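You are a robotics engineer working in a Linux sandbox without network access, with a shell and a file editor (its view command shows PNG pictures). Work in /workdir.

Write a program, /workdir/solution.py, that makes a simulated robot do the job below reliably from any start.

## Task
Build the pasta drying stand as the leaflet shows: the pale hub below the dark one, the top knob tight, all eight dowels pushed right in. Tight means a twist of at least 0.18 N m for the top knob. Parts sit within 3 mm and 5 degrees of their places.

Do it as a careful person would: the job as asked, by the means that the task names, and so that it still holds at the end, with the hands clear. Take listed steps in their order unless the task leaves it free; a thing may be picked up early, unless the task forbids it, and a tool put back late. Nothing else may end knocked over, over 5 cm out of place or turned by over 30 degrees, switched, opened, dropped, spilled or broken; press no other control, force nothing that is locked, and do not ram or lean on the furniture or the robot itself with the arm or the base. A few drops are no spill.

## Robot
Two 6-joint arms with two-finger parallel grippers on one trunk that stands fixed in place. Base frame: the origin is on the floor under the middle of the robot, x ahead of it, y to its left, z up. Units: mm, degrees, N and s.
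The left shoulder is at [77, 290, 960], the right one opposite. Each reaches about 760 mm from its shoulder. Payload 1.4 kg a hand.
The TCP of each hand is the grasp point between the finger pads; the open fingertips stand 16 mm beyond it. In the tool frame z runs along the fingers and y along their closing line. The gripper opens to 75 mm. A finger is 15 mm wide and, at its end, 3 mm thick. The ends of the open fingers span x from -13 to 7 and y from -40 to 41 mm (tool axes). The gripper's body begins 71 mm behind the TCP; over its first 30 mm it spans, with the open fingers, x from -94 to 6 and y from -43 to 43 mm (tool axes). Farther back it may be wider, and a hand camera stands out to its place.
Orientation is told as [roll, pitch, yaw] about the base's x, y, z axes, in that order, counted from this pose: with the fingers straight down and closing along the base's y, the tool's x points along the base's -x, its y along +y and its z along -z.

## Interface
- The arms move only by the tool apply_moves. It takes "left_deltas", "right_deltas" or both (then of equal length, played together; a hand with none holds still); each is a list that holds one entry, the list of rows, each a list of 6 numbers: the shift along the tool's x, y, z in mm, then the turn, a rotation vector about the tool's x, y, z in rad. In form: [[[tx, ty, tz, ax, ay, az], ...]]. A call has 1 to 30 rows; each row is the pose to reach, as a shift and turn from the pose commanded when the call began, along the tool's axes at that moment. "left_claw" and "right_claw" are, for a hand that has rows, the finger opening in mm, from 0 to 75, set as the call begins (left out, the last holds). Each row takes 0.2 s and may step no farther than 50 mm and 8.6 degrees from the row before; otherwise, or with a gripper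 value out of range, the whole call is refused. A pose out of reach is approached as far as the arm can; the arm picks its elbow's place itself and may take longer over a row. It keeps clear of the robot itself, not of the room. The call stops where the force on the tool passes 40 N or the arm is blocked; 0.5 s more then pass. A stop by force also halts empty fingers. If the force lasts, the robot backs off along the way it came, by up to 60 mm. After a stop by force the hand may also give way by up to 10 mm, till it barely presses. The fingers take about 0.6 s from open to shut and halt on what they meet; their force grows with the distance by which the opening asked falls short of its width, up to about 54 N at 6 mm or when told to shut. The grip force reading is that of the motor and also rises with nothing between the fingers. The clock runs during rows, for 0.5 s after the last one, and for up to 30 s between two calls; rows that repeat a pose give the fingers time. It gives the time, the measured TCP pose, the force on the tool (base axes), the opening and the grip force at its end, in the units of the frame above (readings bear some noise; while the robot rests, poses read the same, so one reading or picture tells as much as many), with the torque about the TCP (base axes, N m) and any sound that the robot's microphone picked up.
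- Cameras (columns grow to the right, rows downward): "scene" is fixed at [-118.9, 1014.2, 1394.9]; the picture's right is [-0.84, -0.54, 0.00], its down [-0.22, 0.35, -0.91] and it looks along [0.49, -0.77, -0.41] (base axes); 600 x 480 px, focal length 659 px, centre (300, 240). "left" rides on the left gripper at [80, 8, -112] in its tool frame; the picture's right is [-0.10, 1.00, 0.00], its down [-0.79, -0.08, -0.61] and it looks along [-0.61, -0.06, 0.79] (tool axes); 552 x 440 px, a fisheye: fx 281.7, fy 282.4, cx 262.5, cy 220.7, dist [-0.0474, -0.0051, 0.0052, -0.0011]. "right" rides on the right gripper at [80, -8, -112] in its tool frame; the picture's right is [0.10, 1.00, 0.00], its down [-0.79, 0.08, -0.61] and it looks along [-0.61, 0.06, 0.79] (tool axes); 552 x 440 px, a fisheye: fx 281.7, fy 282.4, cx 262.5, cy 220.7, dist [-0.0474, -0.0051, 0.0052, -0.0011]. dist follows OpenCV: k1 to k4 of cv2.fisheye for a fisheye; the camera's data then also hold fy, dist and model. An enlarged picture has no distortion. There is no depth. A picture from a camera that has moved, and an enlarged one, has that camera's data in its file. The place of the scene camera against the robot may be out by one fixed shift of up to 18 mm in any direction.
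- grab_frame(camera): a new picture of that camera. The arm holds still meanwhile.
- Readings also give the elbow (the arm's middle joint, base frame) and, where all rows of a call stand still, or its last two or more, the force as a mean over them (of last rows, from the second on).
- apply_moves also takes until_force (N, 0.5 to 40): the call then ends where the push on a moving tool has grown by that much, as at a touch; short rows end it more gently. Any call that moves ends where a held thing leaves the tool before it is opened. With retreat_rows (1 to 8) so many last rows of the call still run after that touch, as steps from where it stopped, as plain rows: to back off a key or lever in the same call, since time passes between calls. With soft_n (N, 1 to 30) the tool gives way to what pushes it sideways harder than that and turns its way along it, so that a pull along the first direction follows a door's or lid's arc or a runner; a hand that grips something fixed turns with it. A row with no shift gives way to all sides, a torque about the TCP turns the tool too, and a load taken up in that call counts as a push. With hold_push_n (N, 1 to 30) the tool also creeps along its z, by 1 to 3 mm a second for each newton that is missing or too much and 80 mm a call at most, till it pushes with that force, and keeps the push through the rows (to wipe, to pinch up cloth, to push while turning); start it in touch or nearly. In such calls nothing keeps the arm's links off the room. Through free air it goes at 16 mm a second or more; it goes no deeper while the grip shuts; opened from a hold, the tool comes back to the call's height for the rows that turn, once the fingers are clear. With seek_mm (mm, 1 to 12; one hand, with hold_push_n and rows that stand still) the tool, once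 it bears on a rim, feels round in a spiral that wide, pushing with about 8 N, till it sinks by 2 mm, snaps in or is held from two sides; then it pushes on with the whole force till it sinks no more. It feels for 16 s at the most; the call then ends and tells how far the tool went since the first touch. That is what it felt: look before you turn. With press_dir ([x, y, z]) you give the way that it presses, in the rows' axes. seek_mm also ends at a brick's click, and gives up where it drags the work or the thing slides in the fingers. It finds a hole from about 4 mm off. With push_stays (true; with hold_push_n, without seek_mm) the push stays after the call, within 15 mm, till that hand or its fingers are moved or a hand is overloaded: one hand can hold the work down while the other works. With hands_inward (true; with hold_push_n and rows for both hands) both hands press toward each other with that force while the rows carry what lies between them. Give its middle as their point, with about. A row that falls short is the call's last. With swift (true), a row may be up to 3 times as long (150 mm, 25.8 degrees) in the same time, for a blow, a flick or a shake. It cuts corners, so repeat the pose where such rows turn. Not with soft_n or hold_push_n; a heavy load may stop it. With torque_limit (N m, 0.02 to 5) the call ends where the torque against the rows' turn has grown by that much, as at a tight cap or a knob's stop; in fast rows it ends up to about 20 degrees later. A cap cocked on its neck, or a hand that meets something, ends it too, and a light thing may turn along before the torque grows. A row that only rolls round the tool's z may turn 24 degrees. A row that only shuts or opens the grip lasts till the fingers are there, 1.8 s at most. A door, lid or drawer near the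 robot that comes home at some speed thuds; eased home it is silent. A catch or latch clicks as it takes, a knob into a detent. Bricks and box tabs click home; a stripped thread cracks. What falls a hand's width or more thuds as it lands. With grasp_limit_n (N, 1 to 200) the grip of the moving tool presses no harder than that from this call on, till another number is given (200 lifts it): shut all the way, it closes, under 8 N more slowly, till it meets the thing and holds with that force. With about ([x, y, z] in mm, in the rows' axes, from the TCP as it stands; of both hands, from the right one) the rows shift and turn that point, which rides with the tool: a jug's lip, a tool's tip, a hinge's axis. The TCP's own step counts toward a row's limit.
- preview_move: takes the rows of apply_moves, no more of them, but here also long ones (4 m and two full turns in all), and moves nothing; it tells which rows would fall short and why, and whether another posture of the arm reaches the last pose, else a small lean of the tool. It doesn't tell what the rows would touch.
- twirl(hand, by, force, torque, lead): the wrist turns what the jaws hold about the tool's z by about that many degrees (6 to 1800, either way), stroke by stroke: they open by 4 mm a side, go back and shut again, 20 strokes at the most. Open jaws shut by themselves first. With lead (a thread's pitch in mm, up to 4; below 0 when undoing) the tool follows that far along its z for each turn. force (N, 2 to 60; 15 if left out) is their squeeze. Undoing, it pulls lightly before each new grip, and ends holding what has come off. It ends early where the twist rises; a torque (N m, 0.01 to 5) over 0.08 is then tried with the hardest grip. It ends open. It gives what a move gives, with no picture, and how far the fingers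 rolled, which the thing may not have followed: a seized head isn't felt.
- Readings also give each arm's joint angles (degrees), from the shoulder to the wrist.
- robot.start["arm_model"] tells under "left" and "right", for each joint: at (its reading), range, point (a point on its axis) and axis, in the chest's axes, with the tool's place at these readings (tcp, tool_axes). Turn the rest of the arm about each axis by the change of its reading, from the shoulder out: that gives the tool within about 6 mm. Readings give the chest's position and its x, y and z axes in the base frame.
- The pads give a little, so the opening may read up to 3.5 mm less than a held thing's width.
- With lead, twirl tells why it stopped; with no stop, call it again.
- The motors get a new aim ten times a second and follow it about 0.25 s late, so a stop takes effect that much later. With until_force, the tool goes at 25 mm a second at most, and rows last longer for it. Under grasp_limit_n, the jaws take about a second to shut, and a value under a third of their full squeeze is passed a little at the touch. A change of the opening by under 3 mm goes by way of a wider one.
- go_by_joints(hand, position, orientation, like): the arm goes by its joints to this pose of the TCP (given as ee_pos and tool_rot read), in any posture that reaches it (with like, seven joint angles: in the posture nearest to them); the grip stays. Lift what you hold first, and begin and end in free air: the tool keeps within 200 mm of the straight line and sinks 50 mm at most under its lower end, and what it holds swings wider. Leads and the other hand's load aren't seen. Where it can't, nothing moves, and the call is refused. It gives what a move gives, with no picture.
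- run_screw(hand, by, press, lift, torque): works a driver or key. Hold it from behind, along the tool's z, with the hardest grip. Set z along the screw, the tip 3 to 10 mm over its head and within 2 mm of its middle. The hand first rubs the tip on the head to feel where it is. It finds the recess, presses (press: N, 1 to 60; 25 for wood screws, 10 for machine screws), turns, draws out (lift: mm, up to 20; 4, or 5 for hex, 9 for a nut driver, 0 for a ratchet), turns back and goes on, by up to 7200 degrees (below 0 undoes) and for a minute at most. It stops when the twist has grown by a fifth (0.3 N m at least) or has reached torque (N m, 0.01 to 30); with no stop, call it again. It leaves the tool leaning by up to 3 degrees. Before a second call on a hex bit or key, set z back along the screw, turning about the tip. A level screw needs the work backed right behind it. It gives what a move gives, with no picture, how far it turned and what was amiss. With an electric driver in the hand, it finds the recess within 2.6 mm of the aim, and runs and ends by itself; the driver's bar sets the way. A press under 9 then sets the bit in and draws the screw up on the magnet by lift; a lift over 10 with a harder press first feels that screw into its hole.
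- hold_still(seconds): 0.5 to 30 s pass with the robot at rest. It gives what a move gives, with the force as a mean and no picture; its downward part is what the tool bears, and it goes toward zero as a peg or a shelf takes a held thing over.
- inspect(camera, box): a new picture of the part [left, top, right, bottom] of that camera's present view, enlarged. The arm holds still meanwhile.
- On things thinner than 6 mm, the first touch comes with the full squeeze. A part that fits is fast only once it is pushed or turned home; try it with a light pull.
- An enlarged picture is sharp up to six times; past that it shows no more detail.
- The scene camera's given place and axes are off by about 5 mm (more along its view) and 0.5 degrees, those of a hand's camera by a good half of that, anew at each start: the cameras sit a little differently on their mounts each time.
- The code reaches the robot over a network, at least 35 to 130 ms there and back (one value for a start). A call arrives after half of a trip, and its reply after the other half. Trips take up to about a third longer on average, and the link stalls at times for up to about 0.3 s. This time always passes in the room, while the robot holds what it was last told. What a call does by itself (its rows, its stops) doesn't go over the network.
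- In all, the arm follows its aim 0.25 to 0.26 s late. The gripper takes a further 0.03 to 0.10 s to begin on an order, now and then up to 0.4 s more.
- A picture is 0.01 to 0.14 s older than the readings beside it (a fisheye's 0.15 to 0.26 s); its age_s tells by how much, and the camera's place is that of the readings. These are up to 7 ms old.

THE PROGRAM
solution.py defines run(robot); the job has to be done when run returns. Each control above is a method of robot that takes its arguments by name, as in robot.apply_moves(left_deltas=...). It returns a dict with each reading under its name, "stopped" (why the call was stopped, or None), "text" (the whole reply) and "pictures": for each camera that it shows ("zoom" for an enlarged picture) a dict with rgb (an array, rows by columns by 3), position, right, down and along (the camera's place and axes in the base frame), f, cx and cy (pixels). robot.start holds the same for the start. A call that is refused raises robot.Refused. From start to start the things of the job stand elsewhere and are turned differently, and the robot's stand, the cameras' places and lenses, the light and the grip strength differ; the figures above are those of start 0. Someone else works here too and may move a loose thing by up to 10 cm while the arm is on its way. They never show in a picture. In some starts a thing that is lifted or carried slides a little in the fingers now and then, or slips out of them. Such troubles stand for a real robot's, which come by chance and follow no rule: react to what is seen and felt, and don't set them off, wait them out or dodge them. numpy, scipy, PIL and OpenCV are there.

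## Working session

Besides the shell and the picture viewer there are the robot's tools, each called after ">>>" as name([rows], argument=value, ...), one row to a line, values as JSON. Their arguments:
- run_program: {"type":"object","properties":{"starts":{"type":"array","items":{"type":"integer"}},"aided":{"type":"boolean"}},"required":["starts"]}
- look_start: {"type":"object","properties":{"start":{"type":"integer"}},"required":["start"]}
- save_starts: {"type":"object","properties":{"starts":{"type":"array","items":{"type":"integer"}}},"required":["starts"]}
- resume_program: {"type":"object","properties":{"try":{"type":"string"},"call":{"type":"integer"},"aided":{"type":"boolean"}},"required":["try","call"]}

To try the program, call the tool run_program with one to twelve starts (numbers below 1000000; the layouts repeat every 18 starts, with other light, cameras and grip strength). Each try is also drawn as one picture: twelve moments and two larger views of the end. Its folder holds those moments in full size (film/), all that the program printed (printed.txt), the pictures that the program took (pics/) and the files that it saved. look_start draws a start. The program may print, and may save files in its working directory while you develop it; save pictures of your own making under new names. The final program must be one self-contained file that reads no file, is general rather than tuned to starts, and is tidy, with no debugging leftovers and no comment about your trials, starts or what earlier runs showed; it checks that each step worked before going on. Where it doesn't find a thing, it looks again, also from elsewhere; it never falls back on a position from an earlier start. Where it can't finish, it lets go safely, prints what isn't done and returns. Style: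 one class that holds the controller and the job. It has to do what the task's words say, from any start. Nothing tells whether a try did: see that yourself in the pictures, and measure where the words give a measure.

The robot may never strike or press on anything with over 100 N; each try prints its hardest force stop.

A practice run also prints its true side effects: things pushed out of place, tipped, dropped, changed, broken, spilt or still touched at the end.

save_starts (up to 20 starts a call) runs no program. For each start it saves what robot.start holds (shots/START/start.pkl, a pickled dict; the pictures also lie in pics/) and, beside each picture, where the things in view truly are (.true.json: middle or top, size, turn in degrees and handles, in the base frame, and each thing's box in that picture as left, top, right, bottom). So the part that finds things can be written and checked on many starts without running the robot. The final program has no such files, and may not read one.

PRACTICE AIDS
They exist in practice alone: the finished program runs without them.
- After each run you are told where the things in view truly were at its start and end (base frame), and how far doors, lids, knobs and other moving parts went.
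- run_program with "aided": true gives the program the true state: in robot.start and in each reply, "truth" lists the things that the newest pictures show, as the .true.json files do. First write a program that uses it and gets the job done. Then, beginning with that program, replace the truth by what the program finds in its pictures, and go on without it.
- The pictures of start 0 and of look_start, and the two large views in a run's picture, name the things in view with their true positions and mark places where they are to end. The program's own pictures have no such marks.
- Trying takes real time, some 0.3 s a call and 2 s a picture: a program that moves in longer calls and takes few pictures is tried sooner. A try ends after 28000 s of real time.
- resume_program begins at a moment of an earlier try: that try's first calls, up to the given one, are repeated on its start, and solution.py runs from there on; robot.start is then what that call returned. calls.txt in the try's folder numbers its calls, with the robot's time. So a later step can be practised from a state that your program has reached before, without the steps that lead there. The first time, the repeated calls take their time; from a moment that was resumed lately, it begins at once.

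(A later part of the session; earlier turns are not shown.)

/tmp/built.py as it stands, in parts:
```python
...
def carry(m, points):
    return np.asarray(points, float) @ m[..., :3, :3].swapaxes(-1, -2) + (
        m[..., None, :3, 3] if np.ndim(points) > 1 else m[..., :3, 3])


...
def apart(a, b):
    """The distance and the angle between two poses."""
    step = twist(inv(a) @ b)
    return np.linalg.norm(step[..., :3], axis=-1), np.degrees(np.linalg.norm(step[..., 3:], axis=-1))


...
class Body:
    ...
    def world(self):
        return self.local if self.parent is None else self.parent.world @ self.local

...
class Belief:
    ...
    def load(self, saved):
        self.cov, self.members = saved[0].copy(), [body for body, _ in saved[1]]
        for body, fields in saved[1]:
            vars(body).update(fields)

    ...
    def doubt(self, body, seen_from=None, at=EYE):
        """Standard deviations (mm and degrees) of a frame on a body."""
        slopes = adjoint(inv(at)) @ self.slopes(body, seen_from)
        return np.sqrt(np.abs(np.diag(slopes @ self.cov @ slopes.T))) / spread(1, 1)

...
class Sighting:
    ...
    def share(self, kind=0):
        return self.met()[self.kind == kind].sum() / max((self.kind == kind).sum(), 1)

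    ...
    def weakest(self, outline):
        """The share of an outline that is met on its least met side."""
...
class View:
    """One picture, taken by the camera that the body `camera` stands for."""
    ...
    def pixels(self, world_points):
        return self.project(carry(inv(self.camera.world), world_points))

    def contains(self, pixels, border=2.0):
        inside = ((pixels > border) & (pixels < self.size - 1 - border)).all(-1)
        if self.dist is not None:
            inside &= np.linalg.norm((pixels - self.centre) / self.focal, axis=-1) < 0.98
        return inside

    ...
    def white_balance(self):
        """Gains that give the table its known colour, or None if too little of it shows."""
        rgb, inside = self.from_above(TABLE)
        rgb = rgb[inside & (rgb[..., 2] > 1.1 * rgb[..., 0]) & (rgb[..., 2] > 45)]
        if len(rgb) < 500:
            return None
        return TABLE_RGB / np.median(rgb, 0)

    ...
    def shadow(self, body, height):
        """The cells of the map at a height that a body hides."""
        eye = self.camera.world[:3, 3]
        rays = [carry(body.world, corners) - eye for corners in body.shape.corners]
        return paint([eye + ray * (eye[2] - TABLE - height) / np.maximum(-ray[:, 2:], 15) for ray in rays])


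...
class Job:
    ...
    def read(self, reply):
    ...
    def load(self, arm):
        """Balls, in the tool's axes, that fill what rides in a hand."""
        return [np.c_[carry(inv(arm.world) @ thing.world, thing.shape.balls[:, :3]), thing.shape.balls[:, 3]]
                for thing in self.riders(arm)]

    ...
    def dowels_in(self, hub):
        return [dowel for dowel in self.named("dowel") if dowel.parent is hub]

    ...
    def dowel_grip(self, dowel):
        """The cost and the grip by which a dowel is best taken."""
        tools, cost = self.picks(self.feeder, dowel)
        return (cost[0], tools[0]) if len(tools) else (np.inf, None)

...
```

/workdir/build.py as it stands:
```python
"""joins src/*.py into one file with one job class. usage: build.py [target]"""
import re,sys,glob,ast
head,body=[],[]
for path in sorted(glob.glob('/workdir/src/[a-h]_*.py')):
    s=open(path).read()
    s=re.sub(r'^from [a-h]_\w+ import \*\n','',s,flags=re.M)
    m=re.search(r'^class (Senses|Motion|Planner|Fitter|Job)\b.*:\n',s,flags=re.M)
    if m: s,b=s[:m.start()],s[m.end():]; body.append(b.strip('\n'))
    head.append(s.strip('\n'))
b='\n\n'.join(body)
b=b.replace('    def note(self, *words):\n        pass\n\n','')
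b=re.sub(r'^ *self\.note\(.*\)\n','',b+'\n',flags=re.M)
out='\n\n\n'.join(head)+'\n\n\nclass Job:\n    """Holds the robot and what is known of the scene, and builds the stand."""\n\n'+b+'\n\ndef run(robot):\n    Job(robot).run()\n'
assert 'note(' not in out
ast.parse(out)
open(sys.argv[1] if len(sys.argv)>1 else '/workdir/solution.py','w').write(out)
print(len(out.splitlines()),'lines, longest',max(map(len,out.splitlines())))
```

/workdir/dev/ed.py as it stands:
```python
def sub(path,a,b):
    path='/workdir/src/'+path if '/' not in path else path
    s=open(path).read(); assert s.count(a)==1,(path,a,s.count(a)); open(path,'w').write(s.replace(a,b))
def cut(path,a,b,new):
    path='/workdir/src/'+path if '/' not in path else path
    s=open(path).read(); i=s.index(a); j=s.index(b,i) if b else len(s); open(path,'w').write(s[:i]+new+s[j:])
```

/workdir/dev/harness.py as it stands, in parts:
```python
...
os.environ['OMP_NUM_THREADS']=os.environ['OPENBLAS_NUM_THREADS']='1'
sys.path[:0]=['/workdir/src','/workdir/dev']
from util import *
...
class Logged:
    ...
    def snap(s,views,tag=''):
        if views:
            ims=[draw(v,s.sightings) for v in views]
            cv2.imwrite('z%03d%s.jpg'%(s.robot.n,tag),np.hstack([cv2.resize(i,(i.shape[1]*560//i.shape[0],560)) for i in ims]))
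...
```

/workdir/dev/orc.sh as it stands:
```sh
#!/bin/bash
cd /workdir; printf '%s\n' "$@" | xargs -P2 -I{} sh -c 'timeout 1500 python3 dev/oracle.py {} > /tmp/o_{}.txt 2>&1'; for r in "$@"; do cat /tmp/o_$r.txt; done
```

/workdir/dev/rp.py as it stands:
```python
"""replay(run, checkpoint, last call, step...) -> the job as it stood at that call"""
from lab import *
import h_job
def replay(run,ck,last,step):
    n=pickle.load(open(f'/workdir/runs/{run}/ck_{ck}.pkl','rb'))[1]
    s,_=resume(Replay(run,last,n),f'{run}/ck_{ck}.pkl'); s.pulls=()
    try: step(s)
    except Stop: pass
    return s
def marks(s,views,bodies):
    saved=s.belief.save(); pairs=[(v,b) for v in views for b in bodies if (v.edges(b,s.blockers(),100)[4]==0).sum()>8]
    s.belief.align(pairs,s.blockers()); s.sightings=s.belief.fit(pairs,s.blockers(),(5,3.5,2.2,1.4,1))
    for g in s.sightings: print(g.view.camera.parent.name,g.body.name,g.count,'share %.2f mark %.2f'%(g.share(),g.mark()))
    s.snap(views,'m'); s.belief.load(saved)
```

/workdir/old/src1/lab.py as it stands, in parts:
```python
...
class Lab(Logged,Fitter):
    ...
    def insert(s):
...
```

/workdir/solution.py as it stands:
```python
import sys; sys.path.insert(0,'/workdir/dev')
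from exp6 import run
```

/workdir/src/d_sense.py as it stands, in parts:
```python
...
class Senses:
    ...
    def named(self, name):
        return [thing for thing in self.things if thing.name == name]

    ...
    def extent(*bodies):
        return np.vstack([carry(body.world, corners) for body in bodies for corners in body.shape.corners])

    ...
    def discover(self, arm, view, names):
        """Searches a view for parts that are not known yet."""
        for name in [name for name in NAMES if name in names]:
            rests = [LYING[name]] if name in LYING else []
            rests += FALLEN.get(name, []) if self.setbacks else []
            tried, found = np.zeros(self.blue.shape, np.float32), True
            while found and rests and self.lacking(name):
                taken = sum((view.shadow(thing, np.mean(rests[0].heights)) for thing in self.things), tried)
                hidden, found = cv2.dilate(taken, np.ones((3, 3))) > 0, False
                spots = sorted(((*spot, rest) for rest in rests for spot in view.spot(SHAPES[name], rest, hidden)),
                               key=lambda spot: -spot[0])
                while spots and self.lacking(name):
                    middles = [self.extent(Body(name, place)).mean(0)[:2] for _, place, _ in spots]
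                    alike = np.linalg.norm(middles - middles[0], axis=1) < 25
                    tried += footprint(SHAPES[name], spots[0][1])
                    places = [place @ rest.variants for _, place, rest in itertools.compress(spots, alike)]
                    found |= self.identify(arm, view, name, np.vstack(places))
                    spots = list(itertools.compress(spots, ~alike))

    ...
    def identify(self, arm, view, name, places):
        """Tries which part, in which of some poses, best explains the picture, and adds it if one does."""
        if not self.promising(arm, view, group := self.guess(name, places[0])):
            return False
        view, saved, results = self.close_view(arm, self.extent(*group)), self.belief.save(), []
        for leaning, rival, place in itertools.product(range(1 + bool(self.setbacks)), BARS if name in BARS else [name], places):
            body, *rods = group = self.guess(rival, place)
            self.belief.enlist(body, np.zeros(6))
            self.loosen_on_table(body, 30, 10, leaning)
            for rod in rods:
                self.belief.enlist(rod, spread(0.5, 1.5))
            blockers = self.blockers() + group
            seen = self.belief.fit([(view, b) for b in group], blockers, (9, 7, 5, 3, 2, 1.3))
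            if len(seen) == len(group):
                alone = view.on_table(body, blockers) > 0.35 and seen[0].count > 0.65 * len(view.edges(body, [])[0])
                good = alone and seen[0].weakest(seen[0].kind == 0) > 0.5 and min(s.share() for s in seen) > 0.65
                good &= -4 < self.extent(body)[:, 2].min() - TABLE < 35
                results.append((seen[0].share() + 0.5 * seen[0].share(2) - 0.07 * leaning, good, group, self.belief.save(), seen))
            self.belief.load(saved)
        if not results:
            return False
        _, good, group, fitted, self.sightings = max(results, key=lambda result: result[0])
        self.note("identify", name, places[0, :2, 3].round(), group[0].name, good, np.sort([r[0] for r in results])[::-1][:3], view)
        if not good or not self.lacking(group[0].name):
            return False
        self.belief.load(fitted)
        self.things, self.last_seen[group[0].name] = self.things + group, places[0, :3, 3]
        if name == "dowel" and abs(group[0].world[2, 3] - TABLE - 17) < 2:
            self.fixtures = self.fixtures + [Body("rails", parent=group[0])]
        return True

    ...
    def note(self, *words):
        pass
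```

```bash
cd /workdir; cat > /tmp/e2.py <<'EOF'
import sys; sys.path.insert(0,'/workdir/dev')
from ed import *
sub('d_sense.py','''                taken = sum((view.shadow(thing, np.mean(rests[0].heights)) for thing in self.things), tried)
''','''                known = self.things + [fixture for fixture in self.fixtures if fixture.name == "rails"]
                taken = sum((view.shadow(body, np.mean(rests[0].heights)) for body in known), tried)
''')
sub('d_sense.py','''                good &= -4 < self.extent(body)[:, 2].min() - TABLE < 35
''','''                good &= -4 < self.extent(body)[:, 2].min() - TABLE < 35
                good &= all(apart(body.world, known.world)[0] > 8 for known in self.named(rival))
''')
EOF
python3 /tmp/e2.py; cat > /tmp/t2.py <<'EOF'
import sys,glob; sys.path.insert(0,'/workdir/dev')
from rp import *
import exp6,harness
harness.RECORD=False
os.makedirs('/tmp/start99',exist_ok=True); os.chdir('/tmp/start99'); os.system('rm -f *')
for f in sorted(glob.glob('/tmp/st_038*.pkl')):
    s,L=pickle.load(open(f,'rb')); arm=s.left
    class R: n=L[0][0]
    s.robot=R
    pic=L[0][3]['pictures']['left']; g=View(pic,arm.camera).white_balance(); wide=View(pic,arm.camera,arm.gains*(g[1] if g is not None else 1))
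    zooms=[View(x[3]['pictures']['zoom'],arm.camera,arm.gains) for x in itertools.takewhile(lambda x:x[1]=='inspect',L[1:])]
    def close(arm,points,margin=12):
        ok=[z for z in zooms if z.contains(z.pixels(points)).all()]
        print('   zoom' if ok else '   wide',end=''); return ok[0] if ok else wide
    s.close_view=close; s.note=lambda k,*w: k=='identify' and (print(' ',*w[:-1]),s.snap([w[-1]],'id'))
    s.things=[t for t in s.things if not(t.name=='dowel' and t.parent is None)]
    print(f); s.discover(arm,wide,['dowel'])
    for d in s.dowels_in(None): print('   FOUND',d.world[:3,3].round(1),'tilt %.1f'%np.degrees(np.arcsin(d.world[2,2])),s.belief.doubt(d).round(1),'grip %.1f'%s.dowel_grip(d)[0])
EOF
time python3 /tmp/t2.py
```

```text
/tmp/st_038_start2_1522.pkl
   wide  dowel [535. 393.] dowel False [0.31 0.24]
/tmp/st_038_start2_1526.pkl
   wide  dowel [535. 396.] dowel False [0.43 0.37 0.34]
/tmp/st_038_start2_1531.pkl
   wide  dowel [433. 297.] dowel False [0.9 0.9 0.9]
   wide  dowel [532. 417.] dowel False [0.46 0.39]
/tmp/st_038_start2_1537.pkl
   wide  dowel [436. 303.] dowel True [0.97 0.92 0.92]
   FOUND [438.6 306.6 744.9] tilt -0.0 [0.6 1.6 1.7 0.3 0.1 0.1] grip 2.1
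/tmp/st_038_start2_1541.pkl
   wide  dowel [517. 426.] dowel False [0.55 0.46]
   wide  dowel [541. 408.] dowel False [0.44 0.4 ]
   wide  dowel [484. 423.] dowel False [0.43 0.41]
/tmp/st_038_start5_1331.pkl
   zoom  dowel [430. 681.] dowel False [0.54 0.53 0.48]
/tmp/st_038_start5_1335.pkl
   wide  dowel [436. 447.] dowel False [0.3  0.3  0.26]
/tmp/st_038_start5_1341.pkl
   zoom  dowel [373. 423.] dowel True [0.92 0.89 0.8 ]
   FOUND [382.3 445.2 774.9] tilt 0.0 [0.6 1.9 2.1 0.3 0.1 0.1] grip 0.5
/tmp/st_038_start5_1355.pkl
   zoom  dowel [394. 441.] dowel False [0.91 0.91 0.9 ]
   wide  dowel [370. 420.] dowel False [0.76 0.76]
   wide  dowel [376.  24.] dowel False [0.53 0.46]
/tmp/st_038_start5_1366.pkl
   wide  dowel [364. 414.] dowel True [0.87 0.8  0.77]
   FOUND [366.1 417.4 757. ] tilt 0.0 [0.6 1.4 1.6 0.3 0.1 0.1] grip 1.2
/tmp/st_038_start5_1370.pkl
   wide  dowel [361. 408.] dowel False [0.77 0.77 0.72]
   zoom  dowel [430. 429.] dowel False [0.35 0.22]
real	0m11.980s
user	0m11.770s
sys	0m0.184s
```

```bash
cd /workdir; cat > /tmp/e3.py <<'EOF'
import sys; sys.path.insert(0,'/workdir/dev')
from ed import *
sub('d_sense.py','''        for leaning, rival, place in itertools.product(range(1 + bool(self.setbacks)), BARS if name in BARS else [name], places):
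''','''        leanings = [0] if not self.setbacks else [1] if name == "dowel" else [0, 1]
        for leaning, rival, place in itertools.product(leanings, BARS if name in BARS else [name], places):
''')
sub('d_sense.py','''        if name == "dowel" and abs(group[0].world[2, 3] - TABLE - 17) < 2:
''','''        if name == "dowel" and np.abs(carry(group[0].world, [[0, 0, -50], [0, 0, 50]])[:, 2] - TABLE - 17).max() < 4:
''')
sub('d_sense.py','''                results.append((seen[0].share() + 0.5''','''                self.note("hyp", good, alone, np.round([seen[0].weakest(seen[0].kind == 0), seen[0].share(), self.extent(body)[:, 2].min() - TABLE], 2), body.world[:3, 3].round())
                results.append((seen[0].share() + 0.5''')
EOF
python3 /tmp/e3.py; sed -i "s/s.note=lambda k,\*w: k=='identify'/s.note=lambda k,*w: k=='hyp' and w[2][1]>.6 and print('\\\\n      ',*w,end='') or k=='identify'/" /tmp/t2.py; time python3 /tmp/t2.py | grep -v "False \[0.[2-5]"
```

```text
/tmp/st_038_start2_1522.pkl
/tmp/st_038_start2_1526.pkl
/tmp/st_038_start2_1531.pkl
   wide
       False True [  0.94   0.97 -10.27] [432. 297. 747.]
       False True [ 0.96  0.97 -9.42] [432. 297. 747.]
       True True [0.91 0.92 6.86] [430. 298. 755.]  dowel [433. 297.] dowel False [0.9  0.9  0.85]
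/tmp/st_038_start2_1537.pkl
   wide
       False True [  0.98   0.99 -25.39] [440. 303. 735.]
       False True [  0.99   0.99 -14.02] [437. 302. 742.]
       True True [0.96 0.98 3.76] [430. 299. 753.]  dowel [436. 303.] dowel False [0.92 0.92 0.91]
/tmp/st_038_start2_1541.pkl
/tmp/st_038_start5_1331.pkl
/tmp/st_038_start5_1335.pkl
/tmp/st_038_start5_1341.pkl
   zoom
       False True [ 0.34  0.8  -1.38] [370. 425. 755.]
       False True [0.48 0.82 3.02] [368. 424. 759.]
       True True [0.79 0.96 5.19] [385. 442. 761.]  dowel [373. 423.] dowel True [0.89 0.75 0.73]
   FOUND [384.9 442.2 760.8] tilt 7.7 [ 4.9  2.4  2.3  1.7  5.6 12. ] grip 0.8
/tmp/st_038_start5_1355.pkl
   zoom
       True True [0.88 0.98 1.65] [389. 440. 754.]
       True True [ 0.85  0.97 10.11] [387. 439. 759.]  dowel [394. 441.] dowel True [0.91 0.9 ]
   FOUND [389.2 439.7 754. ] tilt 5.3 [ 4.4  1.8  1.9  0.5  2.  12. ] grip 0.9
/tmp/st_038_start5_1366.pkl
   wide
       False True [ 0.64  0.84 -7.53] [373. 422. 745.]
       True True [0.8  0.88 6.73] [366. 419. 763.]  dowel [364. 414.] dowel True [0.8  0.77]
   FOUND [366.2 418.7 763.4] tilt 8.4 [ 9.7  1.9  4.4  0.5  3.3 12. ] grip 0.8
/tmp/st_038_start5_1370.pkl
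   wide
       False True [  0.5    0.76 -17.87] [368. 421. 734.]
       False True [ 0.42  0.79 -1.48] [373. 424. 746.]
       True True [ 0.51  0.68 16.82] [377. 423. 767.]  dowel [361. 408.] dowel False [0.72 0.69 0.61]
real	0m10.530s
user	0m10.357s
sys	0m0.169s
```

```bash
cd /workdir; cat > /tmp/e4.py <<'EOF'
import sys; sys.path.insert(0,'/workdir/dev')
from ed import *
cut('d_sense.py','                self.note("hyp"','                results.append((seen[0]','')
sub('d_sense.py','''                good &= -4 < self.extent(body)[:, 2].min() - TABLE < 35
''','')
sub('d_sense.py','''            if len(seen) == len(group):
''','''            if len(seen) == len(group) and -4 < self.extent(body)[:, 2].min() - TABLE < 35:
''')
EOF
python3 /tmp/e4.py; python3 /tmp/t2.py | grep FOUND; ls dev; sed -n '/    def identify/,/    def chart/p' src/d_sense.py
```

```text
   FOUND [429.6 298.2 754.6] tilt 1.9 [ 7.4  2.9  1.4  2.1  6.2 12. ] grip 0.7
   FOUND [430.4 299.  753.3] tilt 3.3 [ 8.9  3.2  4.   1.   3.1 12. ] grip 0.8
   FOUND [384.9 442.2 760.8] tilt 7.7 [ 4.9  2.4  2.3  1.7  5.6 12. ] grip 0.8
   FOUND [389.2 439.7 754. ] tilt 5.3 [ 4.4  1.8  1.9  0.5  2.  12. ] grip 0.9
   FOUND [366.2 418.7 763.4] tilt 8.4 [ 9.7  1.9  4.4  0.5  3.3 12. ] grip 0.8
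G.pkl
__pycache__
a3.py
blind.py
case.py
cases
cmpm.py
dw.py
dw2.py
ed.py
err12.pkl
err8.pkl
exp1.py
exp2.py
exp3.py
exp4.py
exp5.py
exp6.py
geo.py
geofit.py
grab.py
harness.py
kin.py
kin0.py
lab.py
lay.py
lg.sh
marks.py
mont.py
oracle.py
orc.sh
plan.py
rp.py
smoke.py
stub.py
t1.py
t10.py
t11.py
t12.py
t13.py
t14.py
t15.py
t16.py
t17.py
t18.py
t19.py
t2.py
t20.py
t21.py
t22.py
t23.py
t24.py
t25.py
t26.py
t27.py
t28.py
t29.py
t3.py
t30.py
t31.py
t4.py
t5.py
t6.py
t7.py
tr.py
util.py
vis.py
    def identify(self, arm, view, name, places):
        """Tries which part, in which of some poses, best explains the picture, and adds it if one does."""
        if not self.promising(arm, view, group := self.guess(name, places[0])):
            return False
        view, saved, results = self.close_view(arm, self.extent(*group)), self.belief.save(), []
        leanings = [0] if not self.setbacks else [1] if name == "dowel" else [0, 1]
        for leaning, rival, place in itertools.product(leanings, BARS if name in BARS else [name], places):
            body, *rods = group = self.guess(rival, place)
            self.belief.enlist(body, np.zeros(6))
            self.loosen_on_table(body, 30, 10, leaning)
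            for rod in rods:
                self.belief.enlist(rod, spread(0.5, 1.5))
            blockers = self.blockers() + group
            seen = self.belief.fit([(view, b) for b in group], blockers, (9, 7, 5, 3, 2, 1.3))
            if len(seen) == len(group) and -4 < self.extent(body)[:, 2].min() - TABLE < 35:
                alone = view.on_table(body, blockers) > 0.35 and seen[0].count > 0.65 * len(view.edges(body, [])[0])
                good = alone and seen[0].weakest(seen[0].kind == 0) > 0.5 and min(s.share() for s in seen) > 0.65
                good &= all(apart(body.world, known.world)[0] > 8 for known in self.named(rival))
                results.append((seen[0].share() + 0.5 * seen[0].share(2) - 0.07 * leaning, good, group, self.belief.save(), seen))
            self.belief.load(saved)
        if not results:
            return False
        _, good, group, fitted, self.sightings = max(results, key=lambda result: result[0])
        self.note("identify", name, places[0, :2, 3].round(), group[0].name, good, np.sort([r[0] for r in results])[::-1][:3], view)
        if not good or not self.lacking(group[0].name):
            return False
        self.belief.load(fitted)
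        self.things, self.last_seen[group[0].name] = self.things + group, places[0, :3, 3]
        if name == "dowel" and np.abs(carry(group[0].world, [[0, 0, -50], [0, 0, 50]])[:, 2] - TABLE - 17).max() < 4:
            self.fixtures = self.fixtures + [Body("rails", parent=group[0])]
        return True

    def chart(self, view):
```

```bash
cd /workdir; nproc; (bash dev/orc.sh 033_start0 032_start1 038_start2 037_start3 034_start4 038_start5 038_start6 033_start7 034_start8 033_start9 035_start10 035_start11 035_start12 037_start13 038_start14 035_start15 > /tmp/orc_all.txt 2>&1 &) ; cat src/a_space.py; sed -n 1,160p src/c_vision.py
```

```text
2
"""Builds the pasta drying stand of the leaflet with two arms and their hand cameras.

Units are mm, degrees and N. Poses are 4 x 4 matrices; most helpers also take stacks of them.
"""
import itertools
from collections import namedtuple

import cv2
import numpy as np
from scipy.linalg import block_diag
from scipy.sparse.csgraph import dijkstra
from scipy.spatial import ConvexHull
from scipy.spatial.distance import cdist
from scipy.spatial.transform import Rotation

TABLE = 740.0
EYE = np.eye(4)


# ---------------------------------------------------------------- poses

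def pose(rotation, position):
    m = np.zeros(np.broadcast_shapes(np.shape(rotation)[:-2], np.shape(position)[:-1]) + (4, 4))
    m[..., :3, :3], m[..., :3, 3], m[..., 3, 3] = rotation, position, 1.0
    return m


def shift(x=0.0, y=0.0, z=0.0):
    return pose(EYE[:3, :3], np.stack(np.broadcast_arrays(x, y, z), -1))


def rot(axis, degrees):
    c, s = np.cos(np.radians(degrees)), np.sin(np.radians(degrees))
    i, j = ((1, 2), (2, 0), (0, 1))["xyz".index(axis)]
    m = np.tile(EYE, np.shape(c) + (1, 1))
    m[..., i, i], m[..., j, j], m[..., i, j], m[..., j, i] = c, c, -s, s
    return m


def turns(step, stop=360):
    return rot("z", np.arange(0.0, stop, step))


def inv(m):
    back = m[..., :3, :3].swapaxes(-1, -2)
    return pose(back, -(back @ m[..., :3, 3:])[..., 0])


def carry(m, points):
    return np.asarray(points, float) @ m[..., :3, :3].swapaxes(-1, -2) + (
        m[..., None, :3, 3] if np.ndim(points) > 1 else m[..., :3, 3])


def twist(m):
    """A pose as a shift and a rotation vector (rad)."""
    turns = Rotation.from_matrix(m[..., :3, :3].reshape(-1, 3, 3)).as_rotvec()
    return np.concatenate([m[..., :3, 3], turns.reshape(m.shape[:-2] + (3,))], -1)


def untwist(v):
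    turns = Rotation.from_rotvec(v[..., 3:].reshape(-1, 3)).as_matrix()
    return pose(turns.reshape(v.shape[:-1] + (3, 3)), v[..., :3])


def adjoint(m):
    r, (x, y, z) = m[:3, :3], m[:3, 3]
    a = np.zeros((6, 6))
    a[:3, :3], a[3:, 3:], a[:3, 3:] = r, r, np.array([[0, -z, y], [z, 0, -x], [-y, x, 0]]) @ r
    return a


def between(a, b, shares):
    """Poses on the straight way from a to b."""
    return a @ untwist(np.asarray(shares, float)[..., None] * twist(inv(a) @ b))


def apart(a, b):
    """The distance and the angle between two poses."""
    step = twist(inv(a) @ b)
    return np.linalg.norm(step[..., :3], axis=-1), np.degrees(np.linalg.norm(step[..., 3:], axis=-1))


def angle(a, b):
    return np.degrees(np.arccos(np.clip(dot(unit(a), unit(b)), -1, 1)))


def unit(v):
    v = np.asarray(v, float)
    return v / np.maximum(np.linalg.norm(v, axis=-1, keepdims=True), 1e-12)


def dot(a, b):
    return (a * b).sum(-1)


def grid(*axes):
    """All combinations of the given values, as one flat array for each axis."""
    return [a.ravel() for a in np.meshgrid(*axes, indexing="ij")]


def spread(mm, degrees):
    """Standard deviations of a pose along and about its own axes."""
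    return np.r_[np.broadcast_to(mm, 3), np.radians(np.broadcast_to(degrees, 3))]


# ---------------------------------------------------------------- arm kinematics

SIDE = {"left": -1.0, "right": 1.0}
DOWN = pose(np.diag([-1.0, 1.0, -1.0]), [0, 0, 0])
FLANGE = pose([[0, 0, 1], [0, 1, 0], [-1, 0, 0]], [166.3, 0, -44])
JOINT_LOW = np.array([-100.0, -60.0, 16.0, -88.0, 8.0, -118.0])
JOINT_HIGH = np.array([100.0, 118.0, 165.0, 88.0, 172.0, 118.0])


def pointing(yaw, tilt, roll=0.0):
    """A tool rolled about its fingers, then tilted from straight down toward the heading `yaw`."""
    return rot("z", yaw) @ rot("y", -np.asarray(tilt)) @ rot("z", roll) @ DOWN


def links(hand, q):
    """The frames of the six joints and of the tool."""
    s, q = SIDE[hand], np.moveaxis(q, -1, 0)
    steps = (shift(60, -300 * s, 960) @ rot("z", s * q[0]), shift(20) @ rot("y", q[1]),
             shift(z=264) @ rot("y", q[2] - 90), shift(245, 0, 60) @ rot("y", q[3]),
             shift(74) @ rot("z", -s * (q[4] - 90)), rot("x", s * q[5]), FLANGE)
    return list(itertools.accumulate(steps, np.matmul))


def forward(hand, q):
    return links(hand, q)[-1]


def inverse(hand, tool):
    """The joint angles for a tool pose, NaN where it is out of reach."""
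    s, flange = SIDE[hand], tool @ inv(FLANGE)
    x, y, z = np.moveaxis(flange[..., :3, 3] - [60, -300 * s, 960], -1, 0)
    heading = np.degrees(np.arctan2(y, x))
    r = rot("z", -heading) @ flange
    pitch, yaw = np.arctan2(-r[..., 2, 0], r[..., 0, 0]), np.arcsin(np.clip(r[..., 1, 0], -1, 1))
    roll = np.arctan2(-r[..., 1, 2], r[..., 1, 1])
    u, v = np.hypot(x, y) - 20 - 74 * np.cos(pitch), z + 74 * np.sin(pitch)
    upper, fore, span = 264.0, np.hypot(245, 60), np.hypot(u, v)
    span = np.where((span > 30) & (span < upper + fore - 0.01), span, np.nan)
    shoulder = np.arctan2(u, v) - np.arccos((upper ** 2 + span ** 2 - fore ** 2) / (2 * upper * span))
    elbow = np.pi + np.arctan2(60, 245) - np.arccos((upper ** 2 + fore ** 2 - span ** 2) / (2 * upper * fore))
    return np.degrees(np.stack([s * np.radians(heading), shoulder, elbow, pitch - shoulder - elbow + np.pi / 2,
                                np.pi / 2 - s * yaw, s * roll], -1))


def leeway(q):
    """How many degrees the joints are from their nearest limit."""
    return np.nan_to_num(np.minimum(q - JOINT_LOW, JOINT_HIGH - q), nan=-99.0).min(-1)


def joint_axes(hand, frames):
    s = SIDE[hand]
    return np.stack([sign * f[..., :3, i] for f, i, sign in zip(frames, (2, 1, 1, 1, 2, 0), (s, 1, 1, 1, -s, s))], -2)


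def joint_slopes(hand, q):
    """How the tool moves, in its own axes, for a degree of each joint."""
    frames = links(hand, q)
    axes, tool = joint_axes(hand, frames), frames[-1]
    arms = tool[:3, 3] - np.array([f[:3, 3] for f in frames[:6]])
    return np.radians(np.c_[np.cross(axes, arms) @ tool[:3, :3], axes @ tool[:3, :3]].T)


def joint_loads(hand, q):
    """The torque (N m) that the arm's weight puts on each joint."""
    frames = links(hand, q)
    axes, loads = joint_axes(hand, frames), np.zeros(np.shape(q))
    masses = ([0, 0, 132], 1.3), ([122, 0, 55], 1.0), ([55, 0, 40], 0.45), ([5, 0, 0], 0.4), ([70, 0, 0], 0.7)
    for link, (centre, mass) in enumerate(masses, 1):
        for j in range(link + 1):
            arm = carry(frames[link], centre) - frames[j][..., :3, 3]
            loads[..., j] += dot(np.cross(arm, [0, 0, -9.81e-3 * mass]), axes[..., j, :])
    return loads
from b_shapes import *


# ---------------------------------------------------------------- what is known of the scene

SEARCH_ORDER = ["knob", "spacer", "disc", "dark", "post", "foot", "cross", "pale", "block", "rod", "dowel", "finger+",
                "finger-"]


class Body:
    """A frame that rides on its parent."""

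    def __init__(self, name, local=EYE, parent=None):
        self.name, self.shape, self.local, self.parent, self.slot = name, SHAPES.get(name), local, parent, None

    @property
    def world(self):
        return self.local if self.parent is None else self.parent.world @ self.local

    def chain(self):
        return [self] + (self.parent.chain() if self.parent else [])

    def slopes(self):
        return np.eye(6)

    def nudge(self, step):
        self.local = self.local @ untwist(step)


class Arm(Body):
    """The frame of a tool: where the motors say it is, put right by what the cameras have taught."""
    # Joint offsets, give under load, passing play, place of the arm's foot, place of the tool.
    DOUBT = np.r_[0.5, 0.6, 0.5, 2.4, 1.8, 3.5, 0.1, 0.1, 0.15, 0.4, 0.4, 0.4, [0.13] * 6, spread(2.0, 0.15), spread(0.6, 0.25)]
    PLAY = slice(12, 18)

    def __init__(self, hand):
        super().__init__(hand)
        self.errors, self.joints, self.reading, self.command = np.zeros(len(self.DOUBT)), None, EYE, EYE
        self.camera, self.held, self.gains, self.balanced = Body("camera", parent=self), None, np.ones(3), False
        self.fingers = [Body(name, parent=self) for name in ("finger+", "finger-")]
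        self.parts = self.fingers + [Body("palm", parent=self)]
        self.root, self.drag = shift(60, -300 * SIDE[hand], 900), np.ones((2, 6))
        self.in_step, self.gripping, self.dead_ends = False, False, 0
        self.rest = self.outlook(270, 380, 990, 0, 10)

    def outlook(self, x, y, z, yaw, tilt):
        """Joint angles for a place and a heading that are counted toward the arm's own side."""
        side = -SIDE[self.name]
        return inverse(self.name, shift(x, side * y, z) @ pointing(side * yaw, tilt))

    def first_doubt(self):
        """The readings are set up to give the tool's place, though not its turn, in the middle of the workspace."""
        q, mixing = inverse(self.name, self.root @ shift(320) @ DOWN), np.eye(len(self.DOUBT))
        drift = DOWN[:3, :3] @ joint_slopes(self.name, q)[:3]
        mixing[18:21, :12] = -np.hstack([drift, drift * joint_loads(self.name, q)])
        return mixing * self.DOUBT

    def true_pose(self, q):
        offset, give, play, foot, tool = self.errors.reshape(5, 6)
        fading = np.exp(-np.abs(q - self.joints).max(-1, keepdims=True) / 25)
        bent = forward(self.name, q + offset + give * joint_loads(self.name, q) + play * fading)
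        return self.root @ untwist(foot) @ inv(self.root) @ bent @ untwist(tool)

    def joints_for(self, tool):
        """The motors' angles that truly bring the tool to a pose."""
        q = inverse(self.name, tool)
        q = np.where(np.isnan(q), inverse(self.name, tool @ inv(self.local) @ self.reading), q)
        for _ in range(3):
            q = inverse(self.name, tool @ inv(self.true_pose(q)) @ forward(self.name, q))
        return q

    def slopes(self):
        joints = joint_slopes(self.name, self.joints)
        return np.hstack([joints, joints * joint_loads(self.name, self.joints), joints,
                          adjoint(inv(self.local) @ self.root), np.eye(6)])

    def nudge(self, step):
        self.errors = self.errors + step
        self.local = self.true_pose(self.joints) @ inv(forward(self.name, self.joints)) @ self.reading


class Belief:
    """A Kalman filter over the arms' errors and the poses of cameras and things."""

    def __init__(self):
        self.members, self.cov = [], np.zeros((0, 0))

    def enlist(self, body, doubt):
        body.slot = slice(len(self.cov), len(self.cov) + len(doubt))
        self.members.append(body)
        self.cov = block_diag(self.cov, doubt @ doubt.T if np.ndim(doubt) > 1 else np.diag(np.square(doubt)))
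        return body

    def save(self):
        return self.cov.copy(), [(body, dict(vars(body))) for body in self.members]

    def load(self, saved):
        self.cov, self.members = saved[0].copy(), [body for body, _ in saved[1]]
        for body, fields in saved[1]:
            vars(body).update(fields)

    def slopes(self, body, seen_from=None):
        """How a body moves in its own axes, against the room or another body, with each entry of the state."""
        slopes, back = np.zeros((6, len(self.cov))), inv(body.world)
        for frames, sign in ((body.chain(), 1), (seen_from.chain() if seen_from else [], -1)):
            for frame in frames:
                if frame.slot:
                    slopes[:, frame.slot] += sign * adjoint(back @ frame.world) @ frame.slopes()
        return slopes

    def doubt(self, body, seen_from=None, at=EYE):
        """Standard deviations (mm and degrees) of a frame on a body."""
        slopes = adjoint(inv(at)) @ self.slopes(body, seen_from)
        return np.sqrt(np.abs(np.diag(slopes @ self.cov @ slopes.T))) / spread(1, 1)

    def loosen(self, body, doubt, at=EYE):
        slopes = adjoint(at) * doubt
        self.cov[body.slot, body.slot] += slopes @ slopes.T

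    def reset(self, body, parent, local, doubt):
        body.parent, body.local = parent, local
        self.cov[body.slot], self.cov[:, body.slot] = 0.0, 0.0
        self.loosen(body, doubt)

    def hang(self, body, parent):
        """Lets a body ride on another one from now on."""
        change = np.eye(len(self.cov))
        change[body.slot] = self.slopes(body, parent)
        self.cov = change @ self.cov @ change.T
        body.parent, body.local = parent, inv(parent.world) @ body.world if parent else body.world

    def unsettle(self, arm, degrees):
        play = np.arange(len(self.cov))[arm.slot][Arm.PLAY]
        self.cov[play, play] += np.square(degrees)

    def follow(self, arm, reading, joints):
        """Takes in a new reading of an arm; the farther it went, the less is known of its play."""
        moved = 99.0 if arm.joints is None else np.abs(joints - arm.joints).max()
        fading, play = np.exp(-moved / 25), np.arange(len(self.cov))[arm.slot][Arm.PLAY]
        self.cov[play] *= fading
        self.cov[:, play] *= fading
        self.unsettle(arm, np.hypot(np.sqrt(1 - fading ** 2) * Arm.DOUBT[Arm.PLAY], min(moved / 0.3, 1) * 0.07))
        step = np.zeros(len(arm.errors))
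        step[Arm.PLAY] = (fading - 1) * arm.errors[Arm.PLAY]
        arm.reading, arm.joints = reading, joints
        arm.nudge(step)

    def nudge(self, step):
        for body in self.members:
            if step[body.slot].any():
                body.nudge(step[body.slot])

    def tell(self, body, parent, local, doubt):
        """Takes in that a body stands at a pose against another one."""
        slopes = self.slopes(body, parent)
        off = twist(inv(body.world) @ (parent.world if parent else EYE) @ local)
        gain = np.linalg.solve(slopes @ self.cov @ slopes.T + np.diag(np.square(doubt)), slopes @ self.cov).T
        self.nudge(gain @ off)
        self.cov = self.cov - gain @ slopes @ self.cov
```

```bash
cd /workdir; cat > dev/lint.py <<'EOF'
import ast,sys,re
src=open(sys.argv[1]).read(); T=ast.parse(src)
for f in ast.walk(T):
    if isinstance(f,ast.FunctionDef):
        st={n.id for n in ast.walk(f) if isinstance(n,ast.Name) and isinstance(n.ctx,ast.Store)}|{a.arg for a in f.args.args}
        ld={n.id for n in ast.walk(f) if isinstance(n,ast.Name) and isinstance(n.ctx,ast.Load)}
        if u:=st-ld-{'_','self'}: print('unused local',f.name,u)
names=[n.name for n in ast.walk(T) if isinstance(n,(ast.FunctionDef,ast.ClassDef))]+[t.id for n in T.body if isinstance(n,ast.Assign) for x in n.targets for t in ast.walk(x) if isinstance(t,ast.Name)]
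names+=[n.attr for n in ast.walk(T) if isinstance(n,ast.Attribute) and isinstance(n.ctx,ast.Store)]
used={n.id for n in ast.walk(T) if isinstance(n,ast.Name) and isinstance(n.ctx,ast.Load)}|{n.attr for n in ast.walk(T) if isinstance(n,ast.Attribute) and isinstance(n.ctx,ast.Load)}
print('unused',sorted(set(names)-used))
for c in T.body:
    if isinstance(c,ast.ClassDef):
        m=[f.name for f in c.body if isinstance(f,ast.FunctionDef)]; d={x for x in m if m.count(x)>1}
        if d: print('dup',d)
L=[(i+1,l) for i,l in enumerate(src.split('\n')) if len(l)>int(sys.argv[2])]
print(len(L),'long')
for i,l in L: print(l)
EOF
python3 build.py /tmp/built.py; python3 dev/lint.py /tmp/built.py 120
```

```text
2439 lines, longest 145
unused []
45 long
    rings = [np.array([[6.4, side * inner, z], [6.4, side * outer, z], [back, side * outer, z], [back, side * inner, z]])
    "trunk": Shape("hand").solid(rectangle(410, 890), 0, 866, shift(-40)).solid(polygon(68, 10), 0, 1020, shift(60, 300))
    DOUBT = np.r_[0.5, 0.6, 0.5, 2.4, 1.8, 3.5, 0.1, 0.1, 0.15, 0.4, 0.4, 0.4, [0.13] * 6, spread(2.0, 0.15), spread(0.6, 0.25)]
        return np.linalg.eigvals(np.linalg.solve(normal.T @ normal + slack, normal[met].T @ normal[met] + slack)).real.min()
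        """The shift in pixels, and its covariance, that lays an outline round its colours; None if none is needed or found."""
            found.append((best.max(), shift(MAP_X[i + y], MAP_Y[j + x], TABLE) @ rot("z", yaws[turn[i, j]]) @ rest.pose))
    "knob": [Rest(["red"], shift(-15.5, 0, 16.9) @ ON_SIDE, (12, 22), 1, shift(z=15.5) @ rot("x", range(0, 360, 30)) @ shift(z=-15.5)),
def grips(middle, tilts, best_tilt, depths=(6,), headings=range(0, 360, 15), places=(0,), best_place=0, rolls=(0,), rise=0):
    tools = middle @ shift(z=rise * np.abs(roll)) @ rot("x", roll) @ rot("z", heading) @ shift(place) @ pointing(0, tilt)
FOOT_HOLDS = grips(shift(z=1), range(-10, 51, 10), 0, (5,), LENGTHWISE, [*range(40, 125, 12), *range(-40, -125, -12)])[0]
    "dowel": grips(inv(ON_SIDE), (0, 16, 24, 32, 40), 32, (7, 10, 14), LENGTHWISE, (-24, -12, 0, -36, 30), 22, range(-40, 41, 5)),
PRESSING = {hand: shift(z=80) @ rot("y", 100) @ rot("z", -90 * side) @ shift(4, -6.8 * side, -2) for hand, side in SIDE.items()}
WIDTHS = {"foot": 44, "cross": 44, "post": 26, "rod": 16, "pale": 56, "dark": 56, "spacer": 31.5, "disc": 47, "knob": 34,
        self.brace, self.touch = None, None  # where the other arm holds the stand; how a hand pushes a part that it does not hold
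# Rows and places of a search on a rim. They are wide, since the soft arm bends and the post leans before anything slides.
               (10, placed((-15, 0), turn=KNOB_TURNS[0])), (5, placed(turn=KNOB_TURNS[0])), (3, placed(turn=KNOB_TURNS[0]))]
        if len(bars) > 1 and bars & missed and any(views[0].dist is not None and views[0].bare(bar, self.blockers()) for bar in bars):
            found = len(edged & missed) > max(len(edged & met), 1) and self.search_stand(views, edged & missed, range(-32, 33, 8), 8)
        """Finds the free end of a dowel in a hub in the last views by trying several depths, for its flanks fit at any."""
            results.append((sum((s.met() & (s.kind == 0)) @ s.slopes[:, 2] ** 2 for s in seen) + 2 * (out == 0), self.belief.save()))
        known, count, bare = (self.things, self.fixtures), len(self.named(thing.name)), view.bare(thing, self.blockers())
        covered = np.any([part.shape.hides(carry(back := inv(part.world), corners), carry(back, eye), 3) for part in arm.parts], 0)
        if not view.contains(view.pixels(corners), 5).all() or covered.mean() > 0.1 or view.on_table(body, self.blockers()) < 0.2:
                results.append((seen[0].share() + 0.5 * seen[0].share(2) - 0.07 * leaning, good, group, self.belief.save(), seen))
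        hand = np.vstack([SHAPES["finger+"].balls + [0, width / 2, 0, 0], SHAPES["finger-"].balls - [0, width / 2, 0, 0],
            return all((self.clearance(arm, q[i::4], arm.width, load) >= needed[i::4]).all() for i in range(min(len(q), 4)))
            pushes.append((carry(arm.held.local, arm.held.shape.balls[:, :3].mean(0)), WEIGHTS.get(arm.held.name, 0.15) * UP))
            deltas = {a.name + "_deltas": [twist(inv(forward(a.name, a.command)) @ forward(a.name, rows[:, i])).tolist()]
                cost = cost[:, None] + 3 * arm.dead_ends + max(SIDE[arm.name] * thing.world[1, 3] - 100, 0) / 80 + liking
                cost = cost + self.rate(arm, ways @ tools[:, None, None], WIDTHS[thing.name] + 14, (thing, self.other(arm)), sway=12)
                choices += [Choice(cost[i, j], arm, tools[i], j) for j, i in enumerate(cost.argmin(0)) if cost[i, j] < np.inf]
        costs = [0 if apart(foot.world, site)[1] < 1 > apart(foot.world, site)[0] else self.settings_down(foot, site[None])[0].cost]
        """Free places of all kinds on the table, off the stand's site and within easy reach, and how little each is liked."""
            cost = np.abs(reach - 380) / 80 + mm / 250 + degrees / 200 + np.where(gap > 22, np.maximum(75 - gap, 0) / 15, np.inf)
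        yaw, tilt, roll, side, back = grid(range(-135, 136, 15), range(0, 91, 15), (-30, 0, 30), (0, 30), (110, 150, 210))
        """What the handiest of some holes would cost for a grip, were the stand turned clockwise by each of some angles."""
        self.press(arm, tools, np.linspace(REST, PUSH, len(tools)), carry(thing.local, thing.shape.balls[:, :3].mean(0)), 0.9)
            sweep = [placed(height=end, turn=turn) for turn in (np.linspace(*KNOB_TURNS, 4) if m.thing.name == "knob" else [0])]
            lookouts = self.lookouts(helper, points, m.arm.camera.world[:3, 3] - points.mean(0), m.arm.joints_for(m.tools(np.array(sweep))))
        state = self.push(m, (placed(height=m.state()[2]), REST), (3, aim, REST), (3, aim, PUSH), (3, aim, PUSH), shake=1.1)
        """Takes a new hold of the knob and turns it clockwise. Gives the degrees turned, and whether the twist ended it."""
        choices = [(cost + apart(self.feeder.root, dowel.world)[0] / 40 - 20 * (dowel.world[2, 3] < TABLE + 12), dowel, grip)
        return {self.hole_of(dowel): dowel for dowel in self.named("dowel") if dowel.parent and dowel not in self.pressed}
        left = [f"the {name} is not fitted" for name in SEATS if not (self.one(name) and self.one(name).parent in self.named(SEATS[name][0]))]
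        counts = {hub: sum(dowel.parent in self.named(hub) and self.pressed.get(dowel, False) for dowel in self.named("dowel")) for hub in HOLES}
```

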